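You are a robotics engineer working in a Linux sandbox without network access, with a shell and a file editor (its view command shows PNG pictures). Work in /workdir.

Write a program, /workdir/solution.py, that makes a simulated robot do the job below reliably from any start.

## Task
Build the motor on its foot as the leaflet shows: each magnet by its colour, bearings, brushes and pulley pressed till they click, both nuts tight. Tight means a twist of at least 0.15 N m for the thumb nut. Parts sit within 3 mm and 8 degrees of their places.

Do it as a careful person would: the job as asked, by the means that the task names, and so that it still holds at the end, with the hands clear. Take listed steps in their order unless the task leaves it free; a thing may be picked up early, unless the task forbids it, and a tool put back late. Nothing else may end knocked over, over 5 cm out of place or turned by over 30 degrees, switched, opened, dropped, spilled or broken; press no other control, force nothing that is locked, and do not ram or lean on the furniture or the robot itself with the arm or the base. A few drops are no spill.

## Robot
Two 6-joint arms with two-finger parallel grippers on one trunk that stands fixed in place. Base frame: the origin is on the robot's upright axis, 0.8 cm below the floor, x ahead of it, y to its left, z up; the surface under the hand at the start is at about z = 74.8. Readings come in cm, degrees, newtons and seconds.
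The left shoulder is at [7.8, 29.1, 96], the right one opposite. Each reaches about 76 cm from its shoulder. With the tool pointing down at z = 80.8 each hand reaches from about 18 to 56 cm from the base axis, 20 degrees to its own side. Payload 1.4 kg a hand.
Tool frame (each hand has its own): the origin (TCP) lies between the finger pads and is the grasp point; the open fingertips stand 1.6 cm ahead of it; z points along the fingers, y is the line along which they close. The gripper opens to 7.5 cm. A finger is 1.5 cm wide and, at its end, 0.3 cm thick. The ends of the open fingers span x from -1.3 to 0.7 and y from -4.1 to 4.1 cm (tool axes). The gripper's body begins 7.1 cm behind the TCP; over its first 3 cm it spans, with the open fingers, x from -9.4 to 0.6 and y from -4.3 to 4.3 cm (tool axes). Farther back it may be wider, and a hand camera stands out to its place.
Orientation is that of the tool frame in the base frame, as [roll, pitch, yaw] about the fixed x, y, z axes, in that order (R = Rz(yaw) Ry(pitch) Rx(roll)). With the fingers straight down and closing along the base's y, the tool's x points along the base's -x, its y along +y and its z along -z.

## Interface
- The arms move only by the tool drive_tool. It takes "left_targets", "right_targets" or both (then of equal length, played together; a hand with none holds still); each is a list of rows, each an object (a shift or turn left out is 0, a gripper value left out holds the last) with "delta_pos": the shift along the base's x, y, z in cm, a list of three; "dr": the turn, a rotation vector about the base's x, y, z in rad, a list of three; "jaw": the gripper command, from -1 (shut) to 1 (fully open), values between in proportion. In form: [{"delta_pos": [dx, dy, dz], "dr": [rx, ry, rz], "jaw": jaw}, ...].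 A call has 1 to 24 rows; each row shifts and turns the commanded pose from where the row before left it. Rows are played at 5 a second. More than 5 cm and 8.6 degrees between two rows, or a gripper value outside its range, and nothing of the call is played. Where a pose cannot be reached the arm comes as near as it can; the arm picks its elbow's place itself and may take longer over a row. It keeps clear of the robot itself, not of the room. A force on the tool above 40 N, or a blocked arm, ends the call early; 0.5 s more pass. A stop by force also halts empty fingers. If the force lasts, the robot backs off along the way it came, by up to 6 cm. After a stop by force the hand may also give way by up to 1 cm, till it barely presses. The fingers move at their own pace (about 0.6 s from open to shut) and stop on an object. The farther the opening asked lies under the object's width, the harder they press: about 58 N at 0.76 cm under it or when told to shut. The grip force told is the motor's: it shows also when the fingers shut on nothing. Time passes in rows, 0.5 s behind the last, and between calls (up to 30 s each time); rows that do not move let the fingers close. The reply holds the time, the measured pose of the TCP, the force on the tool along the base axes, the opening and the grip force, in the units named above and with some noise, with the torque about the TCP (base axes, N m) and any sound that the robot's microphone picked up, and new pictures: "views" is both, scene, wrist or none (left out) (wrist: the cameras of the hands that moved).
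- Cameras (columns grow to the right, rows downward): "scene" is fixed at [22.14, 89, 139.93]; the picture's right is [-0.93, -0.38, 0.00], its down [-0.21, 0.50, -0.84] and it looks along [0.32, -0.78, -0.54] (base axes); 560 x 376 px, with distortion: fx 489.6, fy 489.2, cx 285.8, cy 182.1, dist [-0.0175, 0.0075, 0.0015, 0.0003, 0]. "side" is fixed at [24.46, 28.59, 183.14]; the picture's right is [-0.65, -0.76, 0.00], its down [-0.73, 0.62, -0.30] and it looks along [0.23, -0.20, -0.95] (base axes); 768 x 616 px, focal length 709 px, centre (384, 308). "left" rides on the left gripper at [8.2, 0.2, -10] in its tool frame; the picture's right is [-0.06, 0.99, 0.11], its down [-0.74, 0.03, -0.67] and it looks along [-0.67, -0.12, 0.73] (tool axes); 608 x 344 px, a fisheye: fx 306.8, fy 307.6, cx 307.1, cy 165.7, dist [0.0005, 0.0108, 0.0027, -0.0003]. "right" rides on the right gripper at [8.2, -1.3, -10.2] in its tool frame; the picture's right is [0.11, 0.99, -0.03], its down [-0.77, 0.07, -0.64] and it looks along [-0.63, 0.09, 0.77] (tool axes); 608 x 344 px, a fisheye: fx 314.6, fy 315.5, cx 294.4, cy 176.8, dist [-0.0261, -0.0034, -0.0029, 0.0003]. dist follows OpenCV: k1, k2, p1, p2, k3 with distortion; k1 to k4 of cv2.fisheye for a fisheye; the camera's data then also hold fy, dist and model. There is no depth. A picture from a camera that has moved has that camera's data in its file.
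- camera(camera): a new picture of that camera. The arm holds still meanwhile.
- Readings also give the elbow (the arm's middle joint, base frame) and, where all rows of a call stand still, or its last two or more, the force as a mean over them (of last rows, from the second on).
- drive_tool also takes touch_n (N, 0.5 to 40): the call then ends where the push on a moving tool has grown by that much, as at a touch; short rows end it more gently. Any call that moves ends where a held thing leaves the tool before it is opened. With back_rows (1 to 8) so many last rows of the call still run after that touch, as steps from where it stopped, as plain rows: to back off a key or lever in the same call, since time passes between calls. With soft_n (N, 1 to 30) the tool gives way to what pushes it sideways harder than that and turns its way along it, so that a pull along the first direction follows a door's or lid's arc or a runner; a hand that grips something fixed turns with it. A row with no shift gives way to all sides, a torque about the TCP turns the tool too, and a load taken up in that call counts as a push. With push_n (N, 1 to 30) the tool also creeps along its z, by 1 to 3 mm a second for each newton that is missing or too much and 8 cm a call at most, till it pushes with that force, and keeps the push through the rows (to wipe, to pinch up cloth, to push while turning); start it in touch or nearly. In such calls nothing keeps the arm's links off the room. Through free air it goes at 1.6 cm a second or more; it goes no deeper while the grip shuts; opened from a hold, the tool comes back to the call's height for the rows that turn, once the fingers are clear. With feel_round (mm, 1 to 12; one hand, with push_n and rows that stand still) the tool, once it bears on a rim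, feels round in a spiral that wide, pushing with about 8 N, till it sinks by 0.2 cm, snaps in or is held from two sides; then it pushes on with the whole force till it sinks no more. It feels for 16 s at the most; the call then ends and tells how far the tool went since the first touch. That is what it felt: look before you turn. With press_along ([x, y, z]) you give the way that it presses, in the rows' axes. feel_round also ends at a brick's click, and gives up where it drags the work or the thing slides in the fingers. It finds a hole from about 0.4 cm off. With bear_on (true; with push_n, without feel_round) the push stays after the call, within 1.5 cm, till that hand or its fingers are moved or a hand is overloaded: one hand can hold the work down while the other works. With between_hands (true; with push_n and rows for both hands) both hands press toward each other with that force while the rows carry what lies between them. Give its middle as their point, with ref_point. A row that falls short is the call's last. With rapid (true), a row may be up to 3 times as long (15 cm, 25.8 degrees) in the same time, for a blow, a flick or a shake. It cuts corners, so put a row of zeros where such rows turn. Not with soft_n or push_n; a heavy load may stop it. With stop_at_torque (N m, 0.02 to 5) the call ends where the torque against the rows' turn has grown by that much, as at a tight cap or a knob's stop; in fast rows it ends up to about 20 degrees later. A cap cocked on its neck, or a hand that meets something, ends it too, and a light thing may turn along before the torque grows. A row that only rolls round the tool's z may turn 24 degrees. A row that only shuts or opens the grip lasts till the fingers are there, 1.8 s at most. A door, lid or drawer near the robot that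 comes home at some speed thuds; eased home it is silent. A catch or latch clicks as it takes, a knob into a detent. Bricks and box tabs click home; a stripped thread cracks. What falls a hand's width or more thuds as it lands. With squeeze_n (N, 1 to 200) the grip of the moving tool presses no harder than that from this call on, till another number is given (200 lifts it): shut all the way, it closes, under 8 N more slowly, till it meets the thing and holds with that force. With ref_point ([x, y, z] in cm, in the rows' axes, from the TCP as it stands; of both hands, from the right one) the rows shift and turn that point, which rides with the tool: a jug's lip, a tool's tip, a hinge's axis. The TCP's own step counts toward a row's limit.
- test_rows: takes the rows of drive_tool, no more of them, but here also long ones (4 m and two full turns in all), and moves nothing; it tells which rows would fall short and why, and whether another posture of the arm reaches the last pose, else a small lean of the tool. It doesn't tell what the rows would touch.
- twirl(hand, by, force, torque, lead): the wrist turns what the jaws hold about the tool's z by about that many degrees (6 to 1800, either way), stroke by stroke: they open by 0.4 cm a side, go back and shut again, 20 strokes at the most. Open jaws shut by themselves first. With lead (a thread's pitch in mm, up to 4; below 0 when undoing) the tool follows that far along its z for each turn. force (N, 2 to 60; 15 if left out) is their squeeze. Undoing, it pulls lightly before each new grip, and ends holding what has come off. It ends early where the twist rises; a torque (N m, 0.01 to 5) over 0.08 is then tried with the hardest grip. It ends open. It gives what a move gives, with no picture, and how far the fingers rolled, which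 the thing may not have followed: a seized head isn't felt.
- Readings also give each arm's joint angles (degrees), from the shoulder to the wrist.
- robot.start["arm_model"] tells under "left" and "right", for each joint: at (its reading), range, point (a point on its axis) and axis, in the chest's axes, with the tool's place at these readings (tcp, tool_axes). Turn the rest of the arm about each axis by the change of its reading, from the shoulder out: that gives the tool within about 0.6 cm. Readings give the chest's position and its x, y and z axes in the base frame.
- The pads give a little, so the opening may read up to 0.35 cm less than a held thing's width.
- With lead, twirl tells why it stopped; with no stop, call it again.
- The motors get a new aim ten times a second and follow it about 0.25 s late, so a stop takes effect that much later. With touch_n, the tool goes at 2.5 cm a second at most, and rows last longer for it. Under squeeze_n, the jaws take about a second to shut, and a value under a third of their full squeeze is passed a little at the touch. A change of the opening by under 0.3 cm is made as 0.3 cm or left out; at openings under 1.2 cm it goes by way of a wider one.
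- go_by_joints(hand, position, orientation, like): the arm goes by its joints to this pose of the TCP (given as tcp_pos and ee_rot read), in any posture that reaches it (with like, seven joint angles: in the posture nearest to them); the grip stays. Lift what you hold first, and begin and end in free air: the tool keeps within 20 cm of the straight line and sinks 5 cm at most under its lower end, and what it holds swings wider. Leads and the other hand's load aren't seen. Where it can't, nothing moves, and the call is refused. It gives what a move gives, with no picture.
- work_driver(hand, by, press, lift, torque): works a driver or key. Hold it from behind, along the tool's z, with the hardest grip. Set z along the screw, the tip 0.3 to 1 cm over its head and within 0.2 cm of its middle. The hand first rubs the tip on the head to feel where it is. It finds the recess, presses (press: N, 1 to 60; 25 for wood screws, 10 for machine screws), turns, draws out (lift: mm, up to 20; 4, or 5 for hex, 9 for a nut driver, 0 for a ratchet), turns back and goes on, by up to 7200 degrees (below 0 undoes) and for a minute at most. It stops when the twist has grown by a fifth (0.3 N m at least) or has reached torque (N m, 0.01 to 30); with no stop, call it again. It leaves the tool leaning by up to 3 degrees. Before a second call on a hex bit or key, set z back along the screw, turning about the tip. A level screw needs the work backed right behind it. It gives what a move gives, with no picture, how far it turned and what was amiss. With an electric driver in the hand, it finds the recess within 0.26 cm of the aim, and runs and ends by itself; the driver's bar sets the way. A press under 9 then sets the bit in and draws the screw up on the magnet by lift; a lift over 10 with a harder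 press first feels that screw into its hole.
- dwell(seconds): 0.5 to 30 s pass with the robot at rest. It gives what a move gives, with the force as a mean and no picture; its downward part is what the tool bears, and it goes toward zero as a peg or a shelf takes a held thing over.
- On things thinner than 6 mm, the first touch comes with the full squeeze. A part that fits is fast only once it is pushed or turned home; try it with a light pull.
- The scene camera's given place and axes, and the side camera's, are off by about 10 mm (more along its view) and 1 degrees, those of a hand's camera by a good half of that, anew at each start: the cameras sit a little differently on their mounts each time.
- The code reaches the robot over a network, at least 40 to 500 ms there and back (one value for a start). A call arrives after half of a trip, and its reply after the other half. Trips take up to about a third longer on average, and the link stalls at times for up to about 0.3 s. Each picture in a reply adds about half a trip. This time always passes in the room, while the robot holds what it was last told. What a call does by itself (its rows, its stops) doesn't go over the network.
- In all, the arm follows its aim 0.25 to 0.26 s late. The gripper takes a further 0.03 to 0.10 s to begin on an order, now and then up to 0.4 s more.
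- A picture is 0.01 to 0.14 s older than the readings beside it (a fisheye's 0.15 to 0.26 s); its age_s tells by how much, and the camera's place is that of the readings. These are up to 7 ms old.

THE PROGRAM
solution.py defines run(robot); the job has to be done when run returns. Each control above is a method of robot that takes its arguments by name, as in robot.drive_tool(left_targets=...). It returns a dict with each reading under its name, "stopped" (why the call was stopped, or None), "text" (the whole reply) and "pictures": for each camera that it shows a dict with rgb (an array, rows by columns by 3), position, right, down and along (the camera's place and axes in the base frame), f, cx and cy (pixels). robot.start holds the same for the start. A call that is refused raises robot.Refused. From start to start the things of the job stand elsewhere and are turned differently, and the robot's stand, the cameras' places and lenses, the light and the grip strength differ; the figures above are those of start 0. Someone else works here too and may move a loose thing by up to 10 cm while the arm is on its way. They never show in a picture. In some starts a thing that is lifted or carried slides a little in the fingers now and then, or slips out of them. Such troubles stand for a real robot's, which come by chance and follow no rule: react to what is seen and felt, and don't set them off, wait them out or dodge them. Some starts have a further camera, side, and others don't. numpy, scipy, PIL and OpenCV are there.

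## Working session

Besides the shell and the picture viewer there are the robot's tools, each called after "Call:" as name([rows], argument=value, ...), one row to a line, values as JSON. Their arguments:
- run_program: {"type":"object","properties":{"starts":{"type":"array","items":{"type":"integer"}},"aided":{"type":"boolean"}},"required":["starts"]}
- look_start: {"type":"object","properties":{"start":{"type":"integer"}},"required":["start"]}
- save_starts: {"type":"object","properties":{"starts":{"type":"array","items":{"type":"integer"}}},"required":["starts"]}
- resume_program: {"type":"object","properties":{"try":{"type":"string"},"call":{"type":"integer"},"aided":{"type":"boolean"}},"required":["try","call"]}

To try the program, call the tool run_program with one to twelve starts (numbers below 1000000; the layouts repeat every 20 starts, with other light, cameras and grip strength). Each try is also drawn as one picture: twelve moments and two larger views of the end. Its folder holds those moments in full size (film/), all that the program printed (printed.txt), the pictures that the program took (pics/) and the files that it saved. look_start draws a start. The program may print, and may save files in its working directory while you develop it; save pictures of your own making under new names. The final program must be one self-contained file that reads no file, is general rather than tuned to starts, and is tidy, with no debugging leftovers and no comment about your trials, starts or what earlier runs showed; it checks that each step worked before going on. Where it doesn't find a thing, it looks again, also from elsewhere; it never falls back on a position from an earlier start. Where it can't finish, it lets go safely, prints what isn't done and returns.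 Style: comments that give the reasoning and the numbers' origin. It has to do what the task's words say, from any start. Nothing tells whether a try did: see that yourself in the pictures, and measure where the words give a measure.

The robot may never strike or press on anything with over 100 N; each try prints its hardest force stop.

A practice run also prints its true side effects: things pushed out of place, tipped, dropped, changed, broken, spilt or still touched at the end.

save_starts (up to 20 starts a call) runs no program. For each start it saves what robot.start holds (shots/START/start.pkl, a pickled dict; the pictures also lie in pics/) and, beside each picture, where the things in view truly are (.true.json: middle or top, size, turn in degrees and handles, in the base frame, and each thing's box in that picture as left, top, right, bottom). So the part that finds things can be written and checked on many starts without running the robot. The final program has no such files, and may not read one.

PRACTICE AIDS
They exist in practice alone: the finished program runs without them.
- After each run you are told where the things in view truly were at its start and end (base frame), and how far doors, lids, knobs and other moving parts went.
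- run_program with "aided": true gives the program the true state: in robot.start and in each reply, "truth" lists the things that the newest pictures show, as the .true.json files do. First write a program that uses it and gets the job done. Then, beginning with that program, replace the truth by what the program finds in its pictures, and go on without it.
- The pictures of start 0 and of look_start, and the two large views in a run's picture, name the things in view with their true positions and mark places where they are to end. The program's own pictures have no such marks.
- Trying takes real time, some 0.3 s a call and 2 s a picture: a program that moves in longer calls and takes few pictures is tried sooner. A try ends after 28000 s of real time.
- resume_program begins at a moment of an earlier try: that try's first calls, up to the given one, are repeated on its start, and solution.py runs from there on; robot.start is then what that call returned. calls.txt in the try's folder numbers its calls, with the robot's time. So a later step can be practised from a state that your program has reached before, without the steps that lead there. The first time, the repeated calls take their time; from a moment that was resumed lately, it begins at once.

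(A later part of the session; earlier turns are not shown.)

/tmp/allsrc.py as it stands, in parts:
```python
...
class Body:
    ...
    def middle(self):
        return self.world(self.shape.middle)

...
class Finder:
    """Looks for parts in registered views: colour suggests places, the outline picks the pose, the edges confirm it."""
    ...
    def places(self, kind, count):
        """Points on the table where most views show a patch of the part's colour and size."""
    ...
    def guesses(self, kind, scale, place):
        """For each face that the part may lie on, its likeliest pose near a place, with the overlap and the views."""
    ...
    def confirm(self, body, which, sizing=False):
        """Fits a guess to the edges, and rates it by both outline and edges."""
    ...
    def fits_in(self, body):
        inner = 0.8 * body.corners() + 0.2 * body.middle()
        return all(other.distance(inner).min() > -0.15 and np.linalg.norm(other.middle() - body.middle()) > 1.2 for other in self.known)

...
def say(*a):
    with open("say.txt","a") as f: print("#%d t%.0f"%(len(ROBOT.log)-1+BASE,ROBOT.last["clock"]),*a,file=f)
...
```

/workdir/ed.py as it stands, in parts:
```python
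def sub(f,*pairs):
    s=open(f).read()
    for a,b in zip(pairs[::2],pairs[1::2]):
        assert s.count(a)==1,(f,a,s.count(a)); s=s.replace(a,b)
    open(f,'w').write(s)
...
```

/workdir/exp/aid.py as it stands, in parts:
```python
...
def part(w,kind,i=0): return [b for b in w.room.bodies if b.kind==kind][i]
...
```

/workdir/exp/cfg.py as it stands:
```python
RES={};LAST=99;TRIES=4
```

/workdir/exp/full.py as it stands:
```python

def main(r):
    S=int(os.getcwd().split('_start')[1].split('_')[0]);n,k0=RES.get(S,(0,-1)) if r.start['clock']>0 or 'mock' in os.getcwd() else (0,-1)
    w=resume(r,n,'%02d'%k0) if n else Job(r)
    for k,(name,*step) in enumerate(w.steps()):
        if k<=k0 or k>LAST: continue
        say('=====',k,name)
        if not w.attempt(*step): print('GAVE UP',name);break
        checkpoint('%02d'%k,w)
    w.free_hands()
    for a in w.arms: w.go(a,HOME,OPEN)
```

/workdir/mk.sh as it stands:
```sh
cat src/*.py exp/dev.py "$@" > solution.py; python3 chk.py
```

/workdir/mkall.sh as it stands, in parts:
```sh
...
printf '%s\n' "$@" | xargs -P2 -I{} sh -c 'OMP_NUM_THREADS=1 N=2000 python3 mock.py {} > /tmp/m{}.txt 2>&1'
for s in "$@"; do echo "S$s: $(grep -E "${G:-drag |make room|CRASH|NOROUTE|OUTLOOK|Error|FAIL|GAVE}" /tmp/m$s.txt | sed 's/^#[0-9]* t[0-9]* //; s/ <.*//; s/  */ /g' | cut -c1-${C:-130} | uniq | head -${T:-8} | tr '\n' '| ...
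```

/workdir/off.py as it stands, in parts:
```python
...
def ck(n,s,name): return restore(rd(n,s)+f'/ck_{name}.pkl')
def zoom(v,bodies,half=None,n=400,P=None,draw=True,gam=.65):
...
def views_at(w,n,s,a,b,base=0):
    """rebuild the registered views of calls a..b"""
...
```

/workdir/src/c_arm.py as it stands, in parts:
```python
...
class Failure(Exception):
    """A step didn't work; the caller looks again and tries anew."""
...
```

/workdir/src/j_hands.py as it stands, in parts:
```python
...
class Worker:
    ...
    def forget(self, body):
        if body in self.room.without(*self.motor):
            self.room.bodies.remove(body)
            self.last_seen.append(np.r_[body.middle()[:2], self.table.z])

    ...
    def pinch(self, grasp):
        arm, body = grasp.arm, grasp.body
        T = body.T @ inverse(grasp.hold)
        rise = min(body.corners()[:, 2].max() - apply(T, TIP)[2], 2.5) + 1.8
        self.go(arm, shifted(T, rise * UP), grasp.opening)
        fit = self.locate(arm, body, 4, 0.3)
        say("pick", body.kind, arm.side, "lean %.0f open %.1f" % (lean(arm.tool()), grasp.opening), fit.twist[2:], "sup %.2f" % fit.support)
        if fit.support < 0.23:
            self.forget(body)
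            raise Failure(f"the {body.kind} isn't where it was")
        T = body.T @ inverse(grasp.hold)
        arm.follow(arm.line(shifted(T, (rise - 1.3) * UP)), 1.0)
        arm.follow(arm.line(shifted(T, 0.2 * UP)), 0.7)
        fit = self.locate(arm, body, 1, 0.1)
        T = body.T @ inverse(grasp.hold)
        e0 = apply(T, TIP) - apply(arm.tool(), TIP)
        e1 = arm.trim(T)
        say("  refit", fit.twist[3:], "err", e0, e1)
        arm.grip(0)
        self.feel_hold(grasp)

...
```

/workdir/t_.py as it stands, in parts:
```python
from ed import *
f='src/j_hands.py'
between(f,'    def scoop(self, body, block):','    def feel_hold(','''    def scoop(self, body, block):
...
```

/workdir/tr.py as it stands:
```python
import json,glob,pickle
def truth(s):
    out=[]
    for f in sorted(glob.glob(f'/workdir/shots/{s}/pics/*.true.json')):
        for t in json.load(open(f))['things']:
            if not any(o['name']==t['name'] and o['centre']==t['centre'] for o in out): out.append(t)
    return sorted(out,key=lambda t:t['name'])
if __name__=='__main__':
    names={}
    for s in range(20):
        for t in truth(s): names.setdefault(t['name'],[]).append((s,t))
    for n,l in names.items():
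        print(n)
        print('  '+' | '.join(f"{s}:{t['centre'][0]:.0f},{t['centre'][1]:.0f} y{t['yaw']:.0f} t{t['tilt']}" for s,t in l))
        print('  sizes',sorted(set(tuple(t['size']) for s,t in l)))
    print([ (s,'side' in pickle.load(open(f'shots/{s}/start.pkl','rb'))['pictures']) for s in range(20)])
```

```bash
cd /workdir && cat /tmp/bash_jobs.1000/d92cbab26674/std*; for s in 3 4 5 6 8 9 10 11; do echo "S$s $(grep -E 'drag |turn nut' /tmp/m$s.txt | sed 's/^#[0-9]* t[0-9]* //; s/  */ /g' | head -4 | cut -c1-80 | tr '\n' '|')"; done
```

```text
real	12m34.276s
user	23m38.925s
sys	0m12.304s
S3: NOROUTE right [ 21. 7. 119. 51. 66. -108.] 10.0 8.05 38 [ 25.75 -14.54 94.67 1. ] 6.2|NOROUTE right [ 78. 16. 106. 24. 131. 111.] 7.0 4.26 91 [20.17 11.23 94.46 0.7 ] 2.4|NOROUTE right [ 77. -10. 141. -8. 118. 64.] 24.0 3.53 144 [ 5.52 1.79 95.33 1.8 ] 2.1|NOROUTE right [22. 71. 49. 3. 88. -1.] 12.0 4.18 58 [71.32 -4.76 79.86 0.18] 2.2| #1366
S4: NOROUTE left [-20. 8. 98. 74. 90. 0.] 14.0 12.26 4 [29.05 42.61 95.71 0.18] 17.6|NOROUTE left [ 86. 14. 117. 60. 166. 44.] 12.0 3.03 102 [17.12 2.23 94.28 1.25] 2.1| #1477
S5:  #1323
S6: FAILURE the brush isn't where it was ['fit_brush', 'bring', 'fetch', 'pk', 'pinch']| #1531
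S8:  #1518
S9: GAVE UP the second brush|rake blue magnet left -0.7431448254773944 [ 25.38 75.94 46.17 15.86 93.54 -86.38] sup 0.50| raked [-4.27 1.6 -0.13]|make room blue magnet ['shield']|FAILURE the brush isn't where it was ['fit_brush', 'bring', 'fetch', 'pk', 'pinch']| #1013
S10:  #1431
S11: FAILURE the red magnet can't be set down as it is held ['fit_magnet', 'bring', 'best_goal'| #1572
S3 drag 11.1 [33. 6.] 0 w 3.5 ['bearing', 'brush', 'armature'] 1s|turn nut 3.9 0.15 0.14 left 80.0 -115.0|turn nut -3.9 0.15 0.14 right 175.0 65.0|turn nut -3.9 0.1 -inf right 175.0 65.0|
S4 drag 10.6 [33. 15.] -0 w 3.6 ['pulley'] 1s|drag 3.6 [33. 3.] -0 w 3.6 ['pulley', 'bearing'] 0s|turn nut 3.9 0.15 0.14 left 75.0 -115.0|turn nut -3.9 0.15 0.14 left -65.0 -165.0|
S5 drag 7.1 [35. -3.] -165 w 3.3 ['fan', 'spacer', 'bearing'] 2s|turn nut 3.9 0.15 0.14 left -50.0 -170.0|turn nut -3.9 0.15 0.14 right 130.0 -75.0|turn nut -3.9 0.1 -inf right 130.0 -75.0|
S6 drag 4.6 [35. 0.] 180 w 3.6 ['bearing', 'bearing'] 1s|turn nut 3.9 0.15 0.14 right 165.0 65.0|turn nut -3.9 0.15 0.14 right 115.0 -75.0|turn nut -3.9 0.1 -inf right 115.0 -75.0|
S8 drag 8.2 [38. 3.] -150 w 0.5 ['pulley'] 2s|drag 1.4 [35. 0.] -180 w 3.6 [] 1s|turn nut 3.9 0.15 0.14 right 165.0 65.0|turn nut -3.9 0.15 0.14 left 75.0 -115.0|
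S9 drag 10.7 [35. 9.] -30 w 3.3 ['fan', 'spacer', 'red magnet'] 4s|drag 2.1 [33. 6.] -15 w 3.3 [] 1s|
S10 drag 3.3 [33. 3.] 180 w 3.6 ['bearing'] 0s|turn nut 3.9 0.15 0.14 right 170.0 65.0|turn nut -3.9 0.15 0.14 right 30.0 -70.0|turn nut -3.9 0.1 -inf right 30.0 -70.0|
S11 drag 8.4 [33. 12.] -30 w 3.7 ['red magnet'] 1s|drag 6.3 [33. 12.] -30 w 3.7 [] 1s|drag 6.3 [33. 12.] -30 w 3.7 [] 1s|turn nut 3.9 0.15 0.14 left 85.0 -145.0|
```

```bash
cd /workdir && for s in 6 9; do grep -B4 "FAILURE" /tmp/m$s.txt | cut -c1-130 | head -12; python3 -c "
from tr import truth
print([(t['name'][-5:],t['centre'],t['yaw'],t['tilt']) for t in truth($s) if 'brush' in t['name'] or 'block' in t['name']])"; done; cat src/f_fit.py | sed -n 1,135p
```

```text
#913 t1411   press 14 [0 0 0] [0. 0. 0.]
#915 t1415 ===== 10 the first brush
#915 t1415 fetch brush hops 2 cost 12.1 0.6s
#920 t1427 pick brush right lean 46 open 4.8 [0. 0. 0. 0.] sup 0.00
#920 t1427 FAILURE the brush isn't where it was ['fit_brush', 'bring', 'fetch', 'pk', 'pinch'] <ring [38.7 4.2] y58 t0 [73.1 74.0]
#931 t1448 motor at [34.99 -0.01] -180 sup 0.50 size 1.012 1.000 <foot [50.8 13.2] y-122 t0 [73.1 82.8]>
#931 t1448 fetch brush hops 2 cost 12.0 0.6s
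#935 t1456 pick brush right lean 47 open 4.8 [0. 0. 0. 0.] sup 0.00
#935 t1456 FAILURE the brush isn't where it was ['fit_brush', 'bring', 'fetch', 'pk', 'pinch'] <ring [38.7 4.2] y58 t0 [73.1 74.0]
[('block', [58.2, -7.5, 74.4], 84.0, 180), ('brush', [65.6, -11.3, 73.5], -22.0, 90), ('brush', [63.6, -19.4, 73.5], 126.0, 90)]
#956 t1490   press 14 [0 0 0] [0. 0. 0.]
#959 t1496 ===== 11 the second brush
#959 t1496 fetch brush hops 2 cost 14.2 0.4s
#963 t1504 pick brush right lean 46 open 3.5 [0. 0. 0. 0.] sup 0.00
#963 t1504 FAILURE the brush isn't where it was ['fit_brush', 'bring', 'fetch', 'pk', 'pinch'] <ring [47.9 -16.7] y92 t0 [74.9 75.
#977 t1533 motor at [33.01  5.98] -15 sup 0.50 size 0.939 1.000 <foot [57.9 -2.9] y-100 t0 [74.9 83.9]>
#977 t1533 fetch brush hops 2 cost 13.8 0.3s
#981 t1542 pick brush right lean 48 open 4.1 [0. 0. 0. 0.] sup 0.00
#981 t1542 FAILURE the brush isn't where it was ['fit_brush', 'bring', 'fetch', 'pk', 'pinch'] <ring [47.9 -16.7] y92 t0 [74.9 75.
#993 t1565 motor at [33.01  5.98] -15 sup 0.50 size 0.939 1.000 <foot [57.9 -2.9] y-100 t0 [74.9 83.9]>
#993 t1565 fetch brush hops 2 cost 13.7 0.3s
#997 t1577 pick brush right lean 47 open 4.0 [0. 0. 0. 0.] sup 0.00
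[('block', [64.0, -20.5, 76.1], -86.0, 0), ('brush', [57.4, -23.0, 75.3], -110.0, 90), ('brush', [70.5, -19.1, 75.3], -34.0, 90)]


# ---------------------------------------------------------------- fitting shapes to the edges in pictures

class Profiles:
    """How strong an edge a view shows at each half pixel across expected edges."""

    def __init__(self, view, points, directions, reach):
        self.view, self.points = view, points
        self.uv = view.project(points)
        ahead = unit(view.project(points + 0.02 * directions) - self.uv)
        self.normal = ahead[:, ::-1] * [1, -1]
        self.offsets = np.arange(-reach - 1.5, reach + 1.6, 0.5)
        across = self.uv[:, None] + self.normal[:, None] * self.offsets[:, None]
        lines = sample(view.image(), across + ahead[:, None] * np.array([-1.3, 0, 1.3])[:, None, None, None], cv2.INTER_CUBIC)
        self.slope = gaussian_filter1d(lines.mean(0), 1.3, axis=1, order=1, mode="nearest") * 2
        skew = gaussian_filter1d(lines[2] - lines[0], 1.3, axis=1, mode="nearest") / 2.6
        self.raw = np.sqrt(np.maximum((self.slope ** 2).sum(-1) - (skew ** 2).sum(-1), 0))
        # Half strength at a step of some 8 % a pixel, which is well above the sensor's grain.
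        level = 3 + 0.08 * lines[1].mean((1, 2))[:, None]
        crests = np.pad((self.raw[:, 1:-1] >= self.raw[:, :-2]) & (self.raw[:, 1:-1] > self.raw[:, 2:]), ((0, 0), (1, 1)))
        self.strength = crests * self.raw ** 2 / (self.raw ** 2 + level ** 2)

    def jacobian(self, pivot):
        """Pixels across each edge for a turn about pivot and for a shift."""
        shift = np.stack([((self.view.project(self.points + 0.01 * e) - self.uv) * self.normal).sum(1) * 100 for e in np.eye(3)], 1)
        return np.c_[np.cross(self.points - pivot, shift), shift]

    def peaks(self, expected, width):
        """The place and strength of the likeliest edge near the expected offsets."""
        raw, rows = self.raw, np.arange(len(self.raw))
        merit = self.strength * raw ** 0.3 * np.exp(-0.5 * ((self.offsets - expected[:, None]) / width) ** 2)
        k = merit[:, 1:-1].argmax(1) + 1
        a, b, c = raw[rows, k - 1], raw[rows, k], raw[rows, k + 1]
        return self.offsets[k] + np.clip(0.25 * (c - a) / (2 * b - a - c + 1e-6), -0.25, 0.25), self.strength[rows, k]


def align(profiles, pivot, basis, offset, search, zoom=0.0):
    """The twist basis @ x that lays expected edges on seen ones; x + offset is a priori normal with unit spread.

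    Returns x, its covariance, the share of the edges that is then found, and how large things look against their models.
    """
    Js = [p.jacobian(pivot) @ basis for p in profiles]
    size = basis.shape[1]
    x = np.zeros(size)
    if search:
        rng = np.random.default_rng(0)
        # Trials are spread where the pictures can tell them apart, and draw together round the best ones.
        pixels = math.sqrt(np.mean(np.vstack(Js) ** 2) * size)
        trials = np.vstack([x, rng.normal(0, 1.1, (900, size)) - offset])
        for spread in (0.3, 0.1, 0.0):
            merit = -0.004 * ((trials + offset) ** 2).sum(1)
            for p, J in zip(profiles, Js):
                soft = math.hypot(pixels * spread, 1.2)
                table = np.minimum(2.5 * soft * gaussian_filter1d(p.strength[::2], soft, axis=1, mode="constant"), 1)
                table[:, [0, -1]] = 0
                k = np.clip((J[::2] @ trials.T - p.offsets[0]) * 2 + 0.5, 0, table.shape[1] - 1).astype(int)
                merit += np.take_along_axis(table, k, 1).sum(0) * 2 / sum(map(len, Js))
            best = trials[np.argsort(-merit)[:10]]
            trials = np.vstack([best, np.repeat(best, 50, 0) + rng.normal(0, spread + 1e-9, (500, size))])
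        x = best[0]
    # A thing's size in a picture tells its distance only roughly, so each view may scale it a little.
    count = len(profiles)
    Js = [np.c_[J, np.outer(p.jacobian(pivot)[:, 3:] @ (pivot - p.view.T[:3, 3]) * zoom, own)] for p, J, own in zip(profiles, Js, np.eye(count))]
    x, offset = np.pad(x, (0, count)), np.pad(offset, (0, count))
    for width in (2.0, 1.4, 1.0, 0.8, 0.8):
        H, g, found = np.eye(len(x)), x + offset, []
        for p, J in zip(profiles, Js):
            place, strength = p.peaks(J @ x, width)
            miss = J @ x - place
            found.append(strength / (1 + (miss / width) ** 2) ** 2)
            # Half a pixel of error per edge point; neighbours share much of theirs.
            weight = found[-1] / 0.5 ** 2 * min(1, 150 / len(J))
            H, g = H + J.T @ (J * weight[:, None]), g + J.T @ (miss * weight)
        x = x - np.linalg.solve(H, g)
    return x[:size], np.linalg.inv(H)[:size, :size], np.concatenate(found).mean(), 1 - zoom * np.average(x[size:], weights=[f.sum() + 1 for f in found])


def unhidden(view, points, others):
    """Which points the view shows, with the hands as they stood and the other bodies in the way."""
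    eye = view.T[:3, 3]
    seen = sample(view.lens.lit, view.project(points), cv2.INTER_NEAREST) > 0
    for tool, width in view.hands():
        a, b = (apply(inverse(tool), p) for p in (points, eye))
        for piece in HAND:
            seen &= ~piece.blocks(a, b, width, 0.14)
    rays = unit(eye - points)
    for other in others:
        seen &= other.entries(points, rays, 0.025).min(0) > np.linalg.norm(eye - points, axis=-1)
    return seen


def spread(turn, shift):
    """A basis of twists from the spreads of the turn (degrees) and of the shift (cm) along the base's axes."""
    sigma = np.r_[np.radians(turn) * np.ones(3), np.array(shift) * np.ones(3)]
    return np.diag(sigma)[:, sigma > 0]


def on_table(turn, shift):
    return spread((0, 0, turn), (shift, shift, 0))


class Fit:
    """Moves bodies, as one rigid group, onto their edges in the views."""

    def __init__(self, bodies, views, basis, others=(), rounds=3, search=True, pivot=None, zoom=0.02):
        self.pivot, self.x = bodies[0].middle() if pivot is None else pivot, np.zeros(basis.shape[1])
        self.support, self.count, self.doubt = 0.0, 0, basis @ basis.T
        self.change, self.size = np.eye(4), 1.0
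        starts = [body.T for body in bodies]
        for turn in range(rounds):
            wide, profiles = search and turn < (rounds + 1) // 3, []
            for view in views:
                eye, edges = view.T[:3, 3], []
                for body in bodies:
                    points, directions = body.edges(eye)
                    seen = unhidden(view, points, [b for b in (*bodies, *others) if b is not body])
                    seen &= np.abs((unit(points - eye) * directions).sum(1)) < 0.97
                    edges.append(np.c_[points, directions][seen])
                edges = np.vstack(edges)
                if len(edges) >= 6:
                    sway = np.abs(basis[3:]).max() + np.abs(basis[:3]).max() * bodies[0].shape.radius
                    reach = min(3 + 2.2 * sway * view.lens.focal[0] / np.linalg.norm(eye - self.pivot), 60) if wide else 4
                    profiles.append(Profiles(view, edges[:, :3], edges[:, 3:], round(reach)))
            if not profiles:
                self.support, self.count = 0.0, 0
                break
            step, doubt, self.support, self.size = align(profiles, self.pivot + (basis @ self.x)[3:], basis, self.x, wide, zoom)
            self.x, self.doubt = self.x + step, basis @ doubt @ basis.T
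            self.count = sum(len(p.uv) for p in profiles)
            self.change = moved(pose(None, self.pivot), basis @ self.x) @ pose(None, -self.pivot)
            for body, T in zip(bodies, starts):
                body.T = self.change @ T
        self.twist = basis @ self.x
```

```bash
cd /workdir && export OMP_NUM_THREADS=1 && python3 - <<'E'
from ed import *
sub('src/j_hands.py','''        if fit.support < 0.23:
            self.forget(body)
            raise Failure(f"the {body.kind} isn't where it was")''','''        if fit.support < 0.23 and fit.count > 15:                   # with fewer edge points it is hidden, and the fingers will tell
            self.forget(body)
            raise Failure(f"the {body.kind} isn't where it was")''')
E
sh mk.sh exp/aid.py exp/full.py exp/cfg.py; (for i in $(seq 1 60); do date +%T; free -m | sed -n 2p; ps -eo rss,pcpu,cmd --sort=-rss | head -4 | cut -c1-90; sleep 120; done > /tmp/ps.txt 2>&1 &)
```

```text
(no output)
```

Call:
run_program(starts=[3,4,5,6,8,9,10,11], aided=true)

```text
start 3: the program ran to its end; ended at 3753 s after 2230 calls; force stops 0; side effects: none; picture: runs/030_start3/film.png
truly, at the start (base frame, cm): motor foot middle [55.5, 13.9, 78.1], turned 25.0 degrees; copper armature middle [33.5, 7.1, 78.8], turned -161.0 degrees; brass spacer middle [29.7, -10.0, 73.7], turned -18.0 degrees; steel motor can middle [54.4, 27.1, 76.4], turned 11.0 degrees; end shield middle [59.4, 39.5, 74.0], turned 115.0 degrees; cooling fan middle [28.9, 21.4, 74.3], turned 28.0 degrees; ball bearing middle [48.3, 1.3, 73.7], turned -177.0 degrees; red magnet middle [39.5, 54.6, 74.1], turned -147.0 degrees; blue magnet middle [47.9, 35.1, 74.1], turned 89.0 degrees; ball bearing middle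 [39.1, 1.2, 73.7], turned 139.0 degrees; yellow carbon brush middle [43.6, 5.7, 73.7], turned 41.0 degrees; yellow carbon brush middle [70.6, -3.0, 75.6], turned 109.0 degrees; thumb nut middle [41.9, 29.1, 74.0], turned 87.0 degrees; thumb nut middle [57.6, -5.5, 74.0], turned -80.0 degrees; black pulley middle [40.5, 35.3, 74.0], turned -28.0 degrees
truly, at the end (base frame, cm): motor foot middle [34.7, 6.8, 78.1], turned -1.0 degrees; copper armature middle [34.7, 6.8, 80.6], turned -105.0 degrees; brass spacer middle [34.7, 6.8, 80.6], turned 78.0 degrees; steel motor can middle [34.7, 6.8, 78.0], turned -91.0 degrees; end shield middle [34.8, 6.8, 81.8], turned -1.0 degrees; cooling fan middle [34.8, 6.8, 83.7], turned 46.0 degrees; ball bearing middle [34.8, 6.8, 82.3], turned 100.0 degrees; red magnet middle [34.7, 5.0, 77.1], turned 1.0 degrees; blue magnet middle [34.8, 8.4, 77.1], turned 180.0 degrees; ball bearing middle [34.7, 6.8, 75.4], turned -141.0 degrees; yellow carbon brush middle [34.7, 4.8, 81.8], turned 179.0 degrees; yellow carbon brush middle [34.8, 8.7, 81.8], turned -179.0 degrees; thumb nut middle [30.8, 6.8, 82.6], turned 73.0 degrees; thumb nut middle [38.6, 6.7, 82.6], turned 174.0 degrees; black pulley middle [34.7, 6.8, 85.5], turned -75.0 degrees
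Trouble: the can isn't where it was.
Trouble: the nut slipped out.
Trouble: the hand was stopped as it turned.

start 4: the program ran to its end; ended at 3355 s after 2276 calls; force stops 0; side effects: none; picture: runs/030_start4/film.png
truly, at the start (base frame, cm): motor foot middle [52.2, 15.8, 79.1], turned -85.0 degrees; copper armature middle [49.4, 3.0, 79.8], turned -55.0 degrees; brass spacer middle [32.4, -14.0, 74.6], turned 146.0 degrees; steel motor can middle [57.6, 38.4, 77.4], turned 117.0 degrees; end shield middle [61.7, 27.4, 74.9], turned -114.0 degrees; cooling fan middle [36.4, 39.9, 75.2], turned -42.0 degrees; ball bearing middle [35.0, 0.8, 74.6], turned -107.0 degrees; red magnet middle [47.5, -15.5, 75.0], turned 43.0 degrees; blue magnet middle [43.3, 33.3, 75.0], turned 100.0 degrees; ball bearing middle [47.9, -9.5, 74.6], turned -115.0 degrees; yellow carbon brush middle [62.6, 10.8, 74.6], turned 75.0 degrees; yellow carbon brush middle [60.7, -11.9, 76.5], turned 106.0 degrees; thumb nut middle [34.8, -6.2, 74.9], turned 67.0 degrees; thumb nut middle [45.4, 50.8, 74.9], turned 44.0 degrees; black pulley middle [38.9, 13.4, 74.9], turned 160.0 degrees; parts block middle [59.0, -7.0, 75.4], turned -71.0 degrees
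truly, at the end (base frame, cm): motor foot middle [34.8, 10.6, 79.1], turned -18.0 degrees; copper armature middle [34.8, 10.6, 81.7], turned 75.0 degrees; steel motor can middle [34.8, 10.6, 79.0], turned 60.0 degrees; end shield middle [34.8, 10.5, 82.9], turned 161.0 degrees; cooling fan middle [34.8, 10.6, 84.9], turned -141.0 degrees; ball bearing middle [34.8, 10.6, 76.4], turned -80.0 degrees; red magnet middle [34.3, 8.9, 78.1], turned -17.0 degrees; blue magnet middle [35.3, 12.3, 78.1], turned -18.0 degrees; ball bearing middle [34.8, 10.6, 83.5], turned -84.0 degrees; yellow carbon brush middle [34.2, 8.6, 82.9], turned 161.0 degrees; yellow carbon brush middle [35.5, 12.4, 82.9], turned 161.0 degrees; thumb nut middle [38.6, 9.3, 83.7], turned -93.0 degrees; thumb nut middle [31.0, 11.8, 83.7], turned -4.0 degrees; black pulley middle [34.8, 10.6, 86.7], turned 132.0 degrees
Trouble: the brush isn't where it was.

start 5: the program ran to its end; ended at 2978 s after 2040 calls; force stops 0; side effects: none; picture: runs/030_start5/film.png
truly, at the start (base frame, cm): motor foot middle [57.8, -8.1, 78.2], turned -93.0 degrees; copper armature middle [64.2, 2.3, 78.8], turned 172.0 degrees; brass spacer middle [45.9, -7.4, 74.1], turned -150.0 degrees; steel motor can middle [51.2, 18.9, 76.6], turned 160.0 degrees; end shield middle [36.5, 10.0, 74.3], turned -24.0 degrees; cooling fan middle [40.2, -4.7, 74.7], turned 163.0 degrees; ball bearing middle [47.5, -11.7, 74.1], turned -97.0 degrees; red magnet middle [69.1, 11.3, 74.4], turned -85.0 degrees; blue magnet middle [58.3, 38.4, 74.4], turned 65.0 degrees; ball bearing middle [50.1, -17.8, 74.1], turned 143.0 degrees; yellow carbon brush middle [65.0, -20.7, 74.1], turned -56.0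 degrees; yellow carbon brush middle [68.7, -26.3, 74.1], turned 73.0 degrees; thumb nut middle [52.6, 29.2, 74.3], turned -46.0 degrees; thumb nut middle [51.9, -39.8, 74.3], turned -62.0 degrees; black pulley middle [54.8, -35.2, 74.4], turned -80.0 degrees; parts block middle [53.8, -23.3, 74.9], turned -138.0 degrees
truly, at the end (base frame, cm): motor foot middle [35.5, -0.2, 78.2], turned -178.0 degrees; copper armature middle [35.5, -0.2, 80.5], turned -89.0 degrees; brass spacer middle [35.5, -0.2, 80.6], turned 171.0 degrees; steel motor can middle [35.4, -0.2, 78.1], turned 103.0 degrees; end shield middle [35.4, -0.2, 81.6], turned 2.0 degrees; cooling fan middle [35.4, -0.2, 83.5], turned -143.0 degrees; ball bearing middle [35.4, -0.2, 82.2], turned -82.0 degrees; red magnet middle [35.4, 1.4, 77.3], turned -176.0 degrees; blue magnet middle [35.6, -1.8, 77.3], turned -177.0 degrees; ball bearing middle [35.5, -0.2, 75.7], turned 109.0 degrees; yellow carbon brush middle [35.5, -2.0, 81.6], turned -177.0 degrees; yellow carbon brush middle [35.4, 1.6, 81.6], turned -178.0 degrees; thumb nut middle [31.8, -0.4, 82.4], turned -149.0 degrees; thumb nut middle [39.1, -0.1, 82.4], turned 119.0 degrees; black pulley middle [35.4, -0.2, 85.1], turned -122.0 degrees; parts block middle [53.8, -23.3, 74.9], turned -138.0 degrees
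Trouble: the fingers missed the blue magnet.
Trouble: the motor isn't where it was.

start 6: the program ran to its end; ended at 3159 s after 1883 calls; force stops 0; side effects: none; picture: runs/030_start6/film.png
truly, at the start (base frame, cm): motor foot middle [50.8, 13.2, 78.0], turned -122.0 degrees; copper armature middle [66.9, 5.4, 78.7], turned 155.0 degrees; brass spacer middle [54.2, 29.8, 73.5], turned 173.0 degrees; steel motor can middle [65.0, 15.2, 76.3], turned 98.0 degrees; end shield middle [54.3, 45.3, 73.8], turned -133.0 degrees; cooling fan middle [33.8, 35.7, 74.1], turned -73.0 degrees; ball bearing middle [38.7, 4.2, 73.5], turned 58.0 degrees; red magnet middle [45.4, 27.5, 73.9], turned -107.0 degrees; blue magnet middle [60.1, 31.2, 73.9], turned -129.0 degrees; ball bearing middle [27.1, -0.2, 73.5], turned 63.0 degrees; yellow carbon brush middle [65.6, -11.3, 73.5], turned -22.0 degrees; yellow carbon brush middle [63.6, -19.4, 73.5], turned 126.0 degrees; thumb nut middle [54.0, -25.1, 73.8], turned 58.0 degrees; thumb nut middle [57.4, -30.2, 73.8], turned -13.0 degrees; black pulley middle [29.8, 45.0, 73.9], turned 160.0 degrees; parts block middle [58.2, -7.5, 74.4], turned 84.0 degrees
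truly, at the end (base frame, cm): motor foot middle [37.0, 0.6, 78.0], turned -169.0 degrees; copper armature middle [37.0, 0.6, 80.5], turned 176.0 degrees; brass spacer middle [37.0, 0.6, 80.5], turned 132.0 degrees; steel motor can middle [37.0, 0.6, 77.9], turned 136.0 degrees; end shield middle [37.0, 0.6, 81.7], turned -170.0 degrees; cooling fan middle [37.0, 0.6, 83.7], turned -68.0 degrees; ball bearing middle [37.0, 0.6, 75.3], turned -1.0 degrees; red magnet middle [36.7, 2.3, 77.0], turned -169.0 degrees; blue magnet middle [37.4, -1.1, 77.0], turned -170.0 degrees; ball bearing middle [37.0, 0.6, 82.3], turned 16.0 degrees; yellow carbon brush middle [36.6, 2.5, 81.7], turned 9.0 degrees; yellow carbon brush middle [37.3, -1.4, 81.7], turned -168.0 degrees; thumb nut middle [33.1, -0.1, 82.5], turned 50.0 degrees; thumb nut middle [40.9, 1.3, 82.5], turned -17.0 degrees; black pulley middle [37.0, 0.6, 85.5], turned 151.0 degrees
Trouble: the blue magnet can't be set down as it is held.
Trouble: row 4 steps farther than a row can; nothing moved.

start 8: the program ran to its end; ended at 4837 s after 2769 calls; force stops 0; side effects: none; picture: runs/030_start8/film.png
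truly, at the start (base frame, cm): motor foot middle [56.9, -5.8, 79.5], turned -126.0 degrees; copper armature middle [45.3, -15.1, 80.2], turned 80.0 degrees; brass spacer middle [53.3, 8.7, 75.1], turned -103.0 degrees; steel motor can middle [40.8, 31.7, 77.8], turned -108.0 degrees; end shield middle [45.1, 14.8, 75.3], turned -83.0 degrees; cooling fan middle [52.3, -40.3, 75.7], turned -138.0 degrees; ball bearing middle [52.0, -20.2, 75.1], turned -180.0 degrees; red magnet middle [60.8, 36.4, 75.4], turned 126.0 degrees; blue magnet middle [59.3, 24.5, 75.4], turned 37.0 degrees; ball bearing middle [32.3, -14.7, 75.1], turned -75.0 degrees; yellow carbon brush middle [55.0, -33.0, 75.1], turned -138.0 degrees; yellow carbon brush middle [66.9, -34.8, 75.1], turned 140.0 degrees; thumb nut middle [50.5, -27.1, 75.3], turned 113.0 degrees; thumb nut middle [64.2, 7.5, 75.3], turned 138.0 degrees; black pulley middle [40.9, 3.9, 75.4], turned 54.0 degrees
truly, at the end (base frame, cm): motor foot middle [36.7, -0.5, 79.5], turned 178.0 degrees; copper armature middle [36.6, -0.5, 82.0], turned 68.0 degrees; brass spacer middle [36.6, -0.5, 82.1], turned -112.0 degrees; steel motor can middle [36.6, -0.5, 79.4], turned 172.0 degrees; end shield middle [36.6, -0.5, 83.2], turned -2.0 degrees; cooling fan middle [36.6, -0.6, 85.2], turned -5.0 degrees; ball bearing middle [36.6, -0.5, 83.8], turned 110.0 degrees; red magnet middle [36.7, 1.3, 78.5], turned 178.0 degrees; blue magnet middle [36.6, -2.2, 78.5], turned 178.0 degrees; ball bearing middle [36.7, -0.5, 76.8], turned -104.0 degrees; yellow carbon brush middle [36.6, -2.5, 83.2], turned 179.0 degrees; yellow carbon brush middle [36.7, 1.4, 83.2], turned 178.0 degrees; thumb nut middle [32.7, -0.3, 84.0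], turned -112.0 degrees; thumb nut middle [40.6, -0.6, 84.0], turned 109.0 degrees; black pulley middle [36.6, -0.5, 87.0], turned 66.0 degrees; parts block middle [63.3, -22.9, 75.9], turned -86.0 degrees
Trouble: the blue magnet slipped out.
Trouble: the shield doesn't go in.
Trouble: the shield doesn't go in.

start 9: the program ran to its end; ended at 1151 s after 559 calls; force stops 0; side effects: none; picture: runs/030_start9/film.png
truly, at the start (base frame, cm): motor foot middle [57.9, -2.9, 79.4], turned -100.0 degrees; copper armature middle [37.4, -7.2, 80.0], turned 141.0 degrees; brass spacer middle [49.2, -2.0, 75.3], turned 154.0 degrees; steel motor can middle [62.2, 23.7, 77.8], turned -85.0 degrees; end shield middle [57.8, 11.6, 75.5], turned 100.0 degrees; cooling fan middle [30.7, 15.3, 75.9], turned -74.0 degrees; ball bearing middle [47.9, -16.7, 75.3], turned 92.0 degrees; red magnet middle [47.0, 6.8, 75.6], turned -148.0 degrees; blue magnet middle [67.0, 6.5, 75.6], turned 111.0 degrees; ball bearing middle [42.4, -23.0, 75.3], turned 51.0 degrees; yellow carbon brush middle [57.4, -23.0, 75.3], turned -110.0 degrees; yellow carbon brush middle [70.5, -19.1, 75.3], turned -34.0 degrees; thumb nut middle [46.5, -32.6, 75.5], turned 143.0 degrees; thumb nut middle [51.2, -31.3, 75.5], turned 46.0 degrees; black pulley middle [50.6, 19.4, 75.6], turned -134.0 degrees; parts block middle [64.0, -20.5, 76.1], turned -86.0 degrees
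truly, at the end (base frame, cm): motor foot middle [34.7, 6.4, 79.4], turned -13.0 degrees; copper armature middle [37.4, -7.2, 80.0], turned 141.0 degrees; brass spacer middle [48.9, -24.5, 75.3], turned 123.0 degrees; steel motor can middle [62.2, 23.7, 77.8], turned -85.0 degrees; end shield middle [56.3, 12.5, 75.5], turned 88.0 degrees; cooling fan middle [39.7, 19.6, 75.9], turned -14.0 degrees; ball bearing middle [34.7, 6.4, 76.9], turned 137.0 degrees; red magnet middle [34.4, 4.8, 78.5], turned -13.0 degrees; blue magnet middle [60.9, 9.6, 75.6], turned 122.0 degrees; ball bearing middle [42.4, -23.0, 75.3], turned 51.0 degrees; yellow carbon brush middle [57.4, -23.0, 75.3], turned -110.0 degrees; yellow carbon brush middle [70.5, -19.1, 75.3], turned -34.0 degrees; thumb nut middle [46.5, -32.6, 75.5], turned 143.0 degrees; thumb nut middle [51.2, -31.3, 75.5], turned 46.0 degrees; black pulley middle [50.6, 19.4, 75.6], turned -134.0 degrees; parts block middle [64.0, -20.5, 76.1], turned -86.0 degrees
Trouble: the blue magnet isn't where it was.
Trouble: no blue magnet is found.
Trouble: no blue magnet is found.
Trouble: no blue magnet is found.
GAVE UP the blue magnet

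start 10: the program ran to its end; ended at 2221 s after 1645 calls; force stops 0; side effects: mo brush0 is still touched; picture: runs/030_start10/film.png
truly, at the start (base frame, cm): motor foot middle [50.3, 16.5, 78.8], turned -154.0 degrees; copper armature middle [42.0, -7.0, 79.5], turned 178.0 degrees; brass spacer middle [64.0, 24.6, 74.4], turned -23.0 degrees; steel motor can middle [52.1, 40.1, 77.1], turned 51.0 degrees; end shield middle [31.4, 38.2, 74.6], turned 120.0 degrees; cooling fan middle [32.7, 25.8, 75.0], turned 23.0 degrees; ball bearing middle [37.9, 11.4, 74.4], turned 112.0 degrees; red magnet middle [43.4, 63.9, 74.7], turned -34.0 degrees; blue magnet middle [53.0, 32.6, 74.7], turned 81.0 degrees; ball bearing middle [55.2, 6.5, 74.4], turned -177.0 degrees; yellow carbon brush middle [68.6, 19.4, 74.4], turned -63.0 degrees; yellow carbon brush middle [68.1, 9.9, 74.4], turned -68.0 degrees; thumb nut middle [48.0, -0.5, 74.6], turned -148.0 degrees; thumb nut middle [59.2, -11.3, 74.6], turned 105.0 degrees; black pulley middle [61.5, 57.6, 74.7], turned 4.0 degrees
truly, at the end (base frame, cm): motor foot middle [35.1, 4.2, 78.8], turned -167.0 degrees; copper armature middle [35.1, 4.2, 81.4], turned 171.0 degrees; brass spacer middle [35.1, 4.2, 81.4], turned -40.0 degrees; steel motor can middle [35.1, 4.2, 78.8], turned -82.0 degrees; end shield middle [35.2, 4.2, 82.6], turned -167.0 degrees; cooling fan middle [32.7, 25.8, 75.0], turned 23.0 degrees; ball bearing middle [35.2, 4.2, 83.2], turned -134.0 degrees; red magnet middle [34.7, 5.9, 77.8], turned -165.0 degrees; blue magnet middle [35.5, 2.5, 77.8], turned -165.0 degrees; ball bearing middle [35.1, 4.2, 76.1], turned 123.0 degrees; yellow carbon brush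 middle [31.1, -37.8, 95.4], turned 69.0 degrees; yellow carbon brush middle [35.6, 2.3, 82.6], turned -169.0 degrees; thumb nut middle [48.0, -0.5, 74.6], turned -148.0 degrees; thumb nut middle [59.2, -11.3, 74.6], turned 105.0 degrees; black pulley middle [61.5, 57.6, 74.7], turned 4.0 degrees
Trouble: the right arm was stopped: out of reach.
Trouble: the brush doesn't go in.
Trouble: the brush can't be set down as it is held.
Trouble: the brush can't be set down as it is held.
Trouble: the brush can't be set down as it is held.
GAVE UP the second brush
CRASH Failure("the brush can't be set down as it is held")

start 11: the program ran to its end; ended at 2390 s after 1202 calls; force stops 0; side effects: none; picture: runs/030_start11/film.png
truly, at the start (base frame, cm): motor foot middle [49.1, 15.6, 78.2], turned -1.0 degrees; copper armature middle [35.1, -1.8, 78.9], turned -85.0 degrees; brass spacer middle [42.6, 3.3, 73.7], turned 43.0 degrees; steel motor can middle [51.4, 37.3, 76.5], turned -136.0 degrees; end shield middle [45.3, 55.7, 73.9], turned 138.0 degrees; cooling fan middle [35.7, -8.3, 74.3], turned -71.0 degrees; ball bearing middle [48.8, -10.8, 73.7], turned -155.0 degrees; red magnet middle [35.6, 17.7, 74.0], turned -124.0 degrees; blue magnet middle [41.6, 30.2, 74.0], turned 42.0 degrees; ball bearing middle [45.7, -19.9, 73.7], turned -93.0 degrees; yellow carbon brush middle [65.1, 3.1, 73.7], turned 70.0 degrees; yellow carbon brush middle [55.5, -9.9, 73.7], turned -12.0 degrees; thumb nut middle [32.5, 35.1, 73.9], turned 135.0 degrees; thumb nut middle [41.7, -22.2, 73.9], turned -179.0 degrees; black pulley middle [29.2, 24.2, 74.0], turned -80.0 degrees
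truly, at the end (base frame, cm): motor foot middle [35.3, 12.2, 78.2], turned -18.0 degrees; copper armature middle [35.3, 12.2, 80.8], turned -59.0 degrees; brass spacer middle [35.3, 12.2, 80.9], turned 105.0 degrees; steel motor can middle [35.3, 12.2, 78.2], turned 113.0 degrees; end shield middle [35.2, 12.2, 82.1], turned 162.0 degrees; cooling fan middle [35.7, -8.3, 74.3], turned -71.0 degrees; ball bearing middle [35.3, 12.2, 75.5], turned 77.0 degrees; red magnet middle [34.7, 10.5, 77.2], turned -17.0 degrees; ball bearing middle [39.7, -37.2, 73.7], turned 154.0 degrees; yellow carbon brush middle [65.1, 3.1, 73.7], turned 70.0 degrees; yellow carbon brush middle [55.5, -9.9, 73.7], turned -12.0 degrees; thumb nut middle [32.5, 35.1, 73.9], turned 135.0 degrees; thumb nut middle [41.7, -22.2, 73.9], turned -179.0 degrees; black pulley middle [29.2, 24.2, 74.0], turned -80.0 degrees
Trouble: the red magnet isn't where it was.
Trouble: the blue magnet slipped out.
Trouble: the blue magnet slipped out.
Trouble: the can slipped out.
Trouble: the fingers missed the bearing.
Trouble: the fingers missed the bearing.
Trouble: the fingers missed the bearing.
Trouble: the bearing doesn't go in.
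GAVE UP the upper bearing
```

```bash
cd /workdir; sed -n 25,36p /tmp/ps.txt
```

```text
02:56:30
Mem:            3984        2408        1189          13         621        1576
  RSS %CPU CMD
02:58:30
Mem:            3984        2483        1061          13         675        1501
  RSS %CPU CMD
```

```bash
cd /workdir; grep Mem /tmp/ps.txt | awk '{print $3}' | sort -n | tail -1; df -h /workdir | tail -1; du -sh runs/030_start3; cat > sy.sh <<'E'
# sy.sh RUN START [grep] : compact say.txt ; env A,B = call range, T tail, C columns
cat runs/$(printf %03d $1)_start$2/say.txt | grep -v '^    ' | awk -v a=${A:-0} -v b=${B:-99999} '{n=substr($1,2)+0; if(n>=a&&n<=b)print}' | sed 's/ t[0-9]* / /; s/  */ /g; s/\[ /[/g; s/ \]/]/g; s/\(\.[0-9][0-9]\)[0-9]*/\1/g; s/\b0\././g' | grep -E "${3:-.}" | cut -c1-${C:-150} | tail -${T:-70}
E
T=22 sh sy.sh 30 9
```

```text
2571
/dev/vda        252G  7.7G   74G  10% /
358M	runs/030_start3
#376 anew blue magnet [. -. 10.83 1.09 .25 .7] .48 <gnet [60.9 9.6] y122 t90 [74.9 76.4]>
#376 fetch blue magnet hops 1 cost 6.7 .8s
#379 pick blue magnet left lean 49 open 5.8 [.04 -.19 .02 -.11] sup .21
#379 FAILURE the blue magnet isn't where it was ['fit_magnet', 'bring', 'fetch', 'pinch'] <foot [34.7 6.4] y-13 t0 [74.9 83.9]> <ture [37.4 -7.2] y141
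#391 motor at [34.96 6.73] -12 sup .53 size .93 1.00 <foot [34.7 6.4] y-13 t0 [74.9 83.9]>
#391 LOOK AGAIN ['blue magnet'] [60.93 10.41 74.76]
#401 found
#401 found
#401 LOOK AGAIN ['blue magnet'] None
#445 found
#445 found
#445 FAILURE no blue magnet is found ['fit_magnet', 'bring'] <foot [34.7 6.4] y-13 t0 [74.9 83.9]> <ture [37.4 -7.2] y141 t0 [74.9 85.2]> <acer [48.9 
#457 motor at [34.95 6.72] -12 sup .47 size .93 1.00 <foot [34.7 6.4] y-13 t0 [74.9 83.9]>
#457 LOOK AGAIN ['blue magnet'] None
#500 found
#500 found
#500 FAILURE no blue magnet is found ['fit_magnet', 'bring'] <foot [34.7 6.4] y-13 t0 [74.9 83.9]> <ture [37.4 -7.2] y141 t0 [74.9 85.2]> <acer [48.9 
#512 motor at [34.98 6.73] -12 sup .45 size .93 1.00 <foot [34.7 6.4] y-13 t0 [74.9 83.9]>
#512 LOOK AGAIN ['blue magnet'] None
#553 found
#553 found
#553 FAILURE no blue magnet is found ['fit_magnet', 'bring'] <foot [34.7 6.4] y-13 t0 [74.9 83.9]> <ture [37.4 -7.2] y141 t0 [74.9 85.2]> <acer [48.9 
```

```bash
cd /workdir && for s in 3 4 5 6 8 10 11; do echo S$s; C=170 sh sy.sh 30 $s "FAILURE|TEXT.*(reach|stop|thud|left the)" | sed "s/ <.*//; s/'//g; s/, /,/g"; done
```

```text
S3
#835 FAILURE the can isnt where it was [fit_can,bring,fetch,pinch]
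#1215 TEXT [stopped in row 9 (left hand): the held thing left the tool; the commanded pose is now the measured one] [stopped in row 9 (left hand)]
#1215 FAILURE the nut slipped out [start_nut,bring,fetch,lift,slide,follow,play]
#1958 TEXT [stopped in row 14 (left hand): the held thing left the tool; the commanded pose is now the measured one] [stopped in row 14 (left hand)]
#1958 FAILURE the hand was stopped as it turned [tighten_nuts,turn_nut,swing]
S4
#1163 FAILURE the brush isnt where it was [fit_brush,bring,fetch,pinch]
S5
#356 FAILURE the fingers missed the blue magnet [fit_magnet,bring,fetch,pinch,feel_hold]
#1825 FAILURE the motor isnt where it was [tighten_nuts,turn_nut,look_at_motor]
S6
#280 FAILURE the blue magnet cant be set down as it is held [fit_magnet,bring,best_goal]
#785 FAILURE row 4 steps farther than a row can; nothing moved [fit_brush,bring,go,follow,play,g,call,_answer]
S8
#454 TEXT [stopped in row 1 (right hand): the held thing left the tool; the commanded pose is now the measured one] [stopped in row 1 (right hand)]
#454 FAILURE the blue magnet slipped out [fit_magnet,bring,go,follow,play]
#1267 FAILURE the shield doesnt go in [fit_shield,lead,enter]
#1432 FAILURE the shield doesnt go in [fit_shield,lead,enter]
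S10
#157 TEXT [right hand out of reach,approached as far as the arm can: row 1 (row 1: the arm would meet the other arm; short by .4 cm and 1.0 degrees)] [right hand out 
#157 FAILURE the right arm was stopped: out of reach [fit_lower_bearing,lead,enter,offer,sight,watch,go]
#741 TEXT [left hand out of reach,approached as far as the arm can: row 5 (row 5: the arm would meet the other arm; short by .5 cm and .0 degrees)] [left hand out of 
#743 TEXT [left hand out of reach,approached as far as the arm can: row 1 (row 1: the arm would meet the other arm; short by .4 cm and .0 degrees)] [left hand out of 
#745 TEXT [left hand out of reach,approached as far as the arm can: row 1 (row 1: the arm would meet the other arm; short by .5 cm and 1.0 degrees)] [left hand out of
#747 TEXT [left hand out of reach,approached as far as the arm can: row 1 (row 1: the arm would meet the other arm; short by .4 cm and 1.0 degrees)] [left hand out of
#749 TEXT [left hand out of reach,approached as far as the arm can: row 1 (row 1: the arm would meet the other arm; short by .5 cm and 1.0 degrees)] [left hand out of
#751 TEXT [left hand out of reach,approached as far as the arm can: row 5 (row 5: the arm would meet the other arm; short by .3 cm and 3.0 degrees)] [left hand out of
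#753 TEXT [left hand out of reach,approached as far as the arm can: row 1 (row 1: the arm would meet the other arm; short by .5 cm and 1.0 degrees)] [left hand out of
#758 TEXT [left hand out of reach,approached as far as the arm can: row 24 (row 24: the arm would meet the other arm; short by .5 cm and .0 degrees)] [left hand out o
#760 TEXT [left hand out of reach,approached as far as the arm can: row 3 (row 3: the arm would meet the other arm; short by .5 cm and 1.0 degrees)] [left hand out of
#762 TEXT [left hand out of reach,approached as far as the arm can: row 3 (row 3: the arm would meet the other arm; short by .5 cm and 1.0 degrees)] [left hand out of
#764 TEXT [left hand out of reach,approached as far as the arm can: row 3 (row 3: the arm would meet the other arm; short by .5 cm and 1.0 degrees)] [left hand out of
#766 TEXT [left hand out of reach,approached as far as the arm can: row 3 (row 3: the arm would meet the other arm; short by .5 cm and 1.0 degrees)] [left hand out of
#768 TEXT [left hand out of reach,approached as far as the arm can: row 1 (row 1: the arm would meet the other arm; short by .8 cm and 1.0 degrees)] [left hand out of
#772 TEXT [left hand out of reach,approached as far as the arm can: row 8 (row 8: the arm would meet the other arm; short by .6 cm and 1.0 degrees)] [left hand out of
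#1631 FAILURE the brush doesnt go in [fit_brush,lead,enter]
#1636 FAILURE the brush cant be set down as it is held [free_hands,set_down,best_goal]
#1639 FAILURE the brush cant be set down as it is held [free_hands,set_down,best_goal]
#1642 FAILURE the brush cant be set down as it is held [free_hands,set_down,best_goal]
S11
#45 FAILURE the red magnet isnt where it was [place_foot,put_aside,fetch,pinch]
#250 TEXT [stopped in row 13 (left hand): the held thing left the tool; the commanded pose is now the measured one] [stopped in row 13 (left hand)]
#250 FAILURE the blue magnet slipped out [fit_magnet,bring,go,follow,play]
#284 TEXT [stopped in row 6 (left hand): the held thing left the tool; the commanded pose is now the measured one] [stopped in row 6 (left hand)]
#284 FAILURE the blue magnet slipped out [fit_magnet,bring,go,follow,play]
#657 TEXT [stopped in row 7 (left hand): the held thing left the tool; the commanded pose is now the measured one] [stopped in row 7 (left hand)]
#657 FAILURE the can slipped out [fit_can,bring,go,follow,play]
#869 FAILURE the fingers missed the bearing [fit_upper_bearing,onto_shaft,bring,fetch,pinch,feel_hold]
#936 FAILURE the fingers missed the bearing [fit_upper_bearing,onto_shaft,bring,fetch,pinch,feel_hold]
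#1007 FAILURE the fingers missed the bearing [fit_upper_bearing,onto_shaft,bring,fetch,pinch,feel_hold]
#1186 FAILURE the bearing doesnt go in [fit_upper_bearing,onto_shaft,lead,enter]
```

```bash
cd /workdir && export OMP_NUM_THREADS=1 && A=345 B=376 sh sy.sh 30 9; cat > t_.py <<'E'
from off import *
w=ck(30,9,'03')
V=views_at(w,30,9,391,401)
b=part(w,'blue magnet');w.room.bodies.remove(b)
P=np.array([61,9.8,w.table.z])
F=Finder(w.room,V,w.room.bodies,P)
print(F.places('blue magnet',3))
for p in F.places('blue magnet',2):
    for sh,bd,wh in F.guesses('blue magnet',w.scale,p):
        m=F.confirm(bd,wh);print('%.2f %.2f'%(sh,m),np.array(bd.info),bd.middle(),bd.T[2,:3],F.fits_in(bd),wh)
print(part(w,'shield').middle())
cv2.imwrite('/tmp/a.png',np.hstack([zoom(v,[part(w,'shield')],7,n=300,P=P) for v in V]))
E
python3 t_.py
```

```text
#361 rake blue magnet left -.70 [25.69 77.94 43.37 17.55 92.49 -89.11] sup .54 [2.58 -.97 .03] <gnet [67.0 6.5] y111 t90 [74.9 76.4]>
#365 raked [-4.38 1.65 -.14]
#376 anew blue magnet [. -. 10.83 1.09 .25 .7] .48 <gnet [60.9 9.6] y122 t90 [74.9 76.4]>
#376 fetch blue magnet hops 1 cost 6.7 .8s
[array([61.69, 10.69, 74.76]), array([59.69,  8.19, 74.76]), array([61.  ,  9.8 , 74.76])]
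0.80 0.73 [0.81 0.66] [61.12 10.18 75.46] [0. 1. 0.] False [np.int64(1), np.int64(4), np.int64(2)]
0.45 0.09 [0.46 0.12] [61.18  9.97 76.81] [0. 0. 1.] False [np.int64(1), np.int64(2), np.int64(4)]
0.81 0.19 [0.79 0.17] [61.3  10.38 75.46] [ 0. -1.  0.] False [np.int64(1), np.int64(2), np.int64(3)]
0.70 0.75 [0.83 0.68] [61.14 10.18 75.46] [0. 1. 0.] False [np.int64(3), np.int64(4), np.int64(1)]
0.44 0.07 [0.45 0.11] [61.24  9.87 76.81] [0. 0. 1.] False [np.int64(4), np.int64(1), np.int64(2)]
0.70 0.22 [0.73 0.19] [61.02 10.36 75.46] [ 0. -1.  0.] False [np.int64(2), np.int64(4), np.int64(1)]
0.82 0.73 [0.81 0.66] [61.12 10.18 75.46] [0. 1. 0.] False [np.int64(1), np.int64(4), np.int64(2)]
0.46 0.08 [0.46 0.12] [61.18  9.97 76.81] [0. 0. 1.] False [np.int64(1), np.int64(2), np.int64(4)]
0.76 0.22 [0.73 0.19] [61.02 10.36 75.46] [ 0. -1.  0.] False [np.int64(1), np.int64(2), np.int64(4)]
[57.96 12.25 75.36]
```

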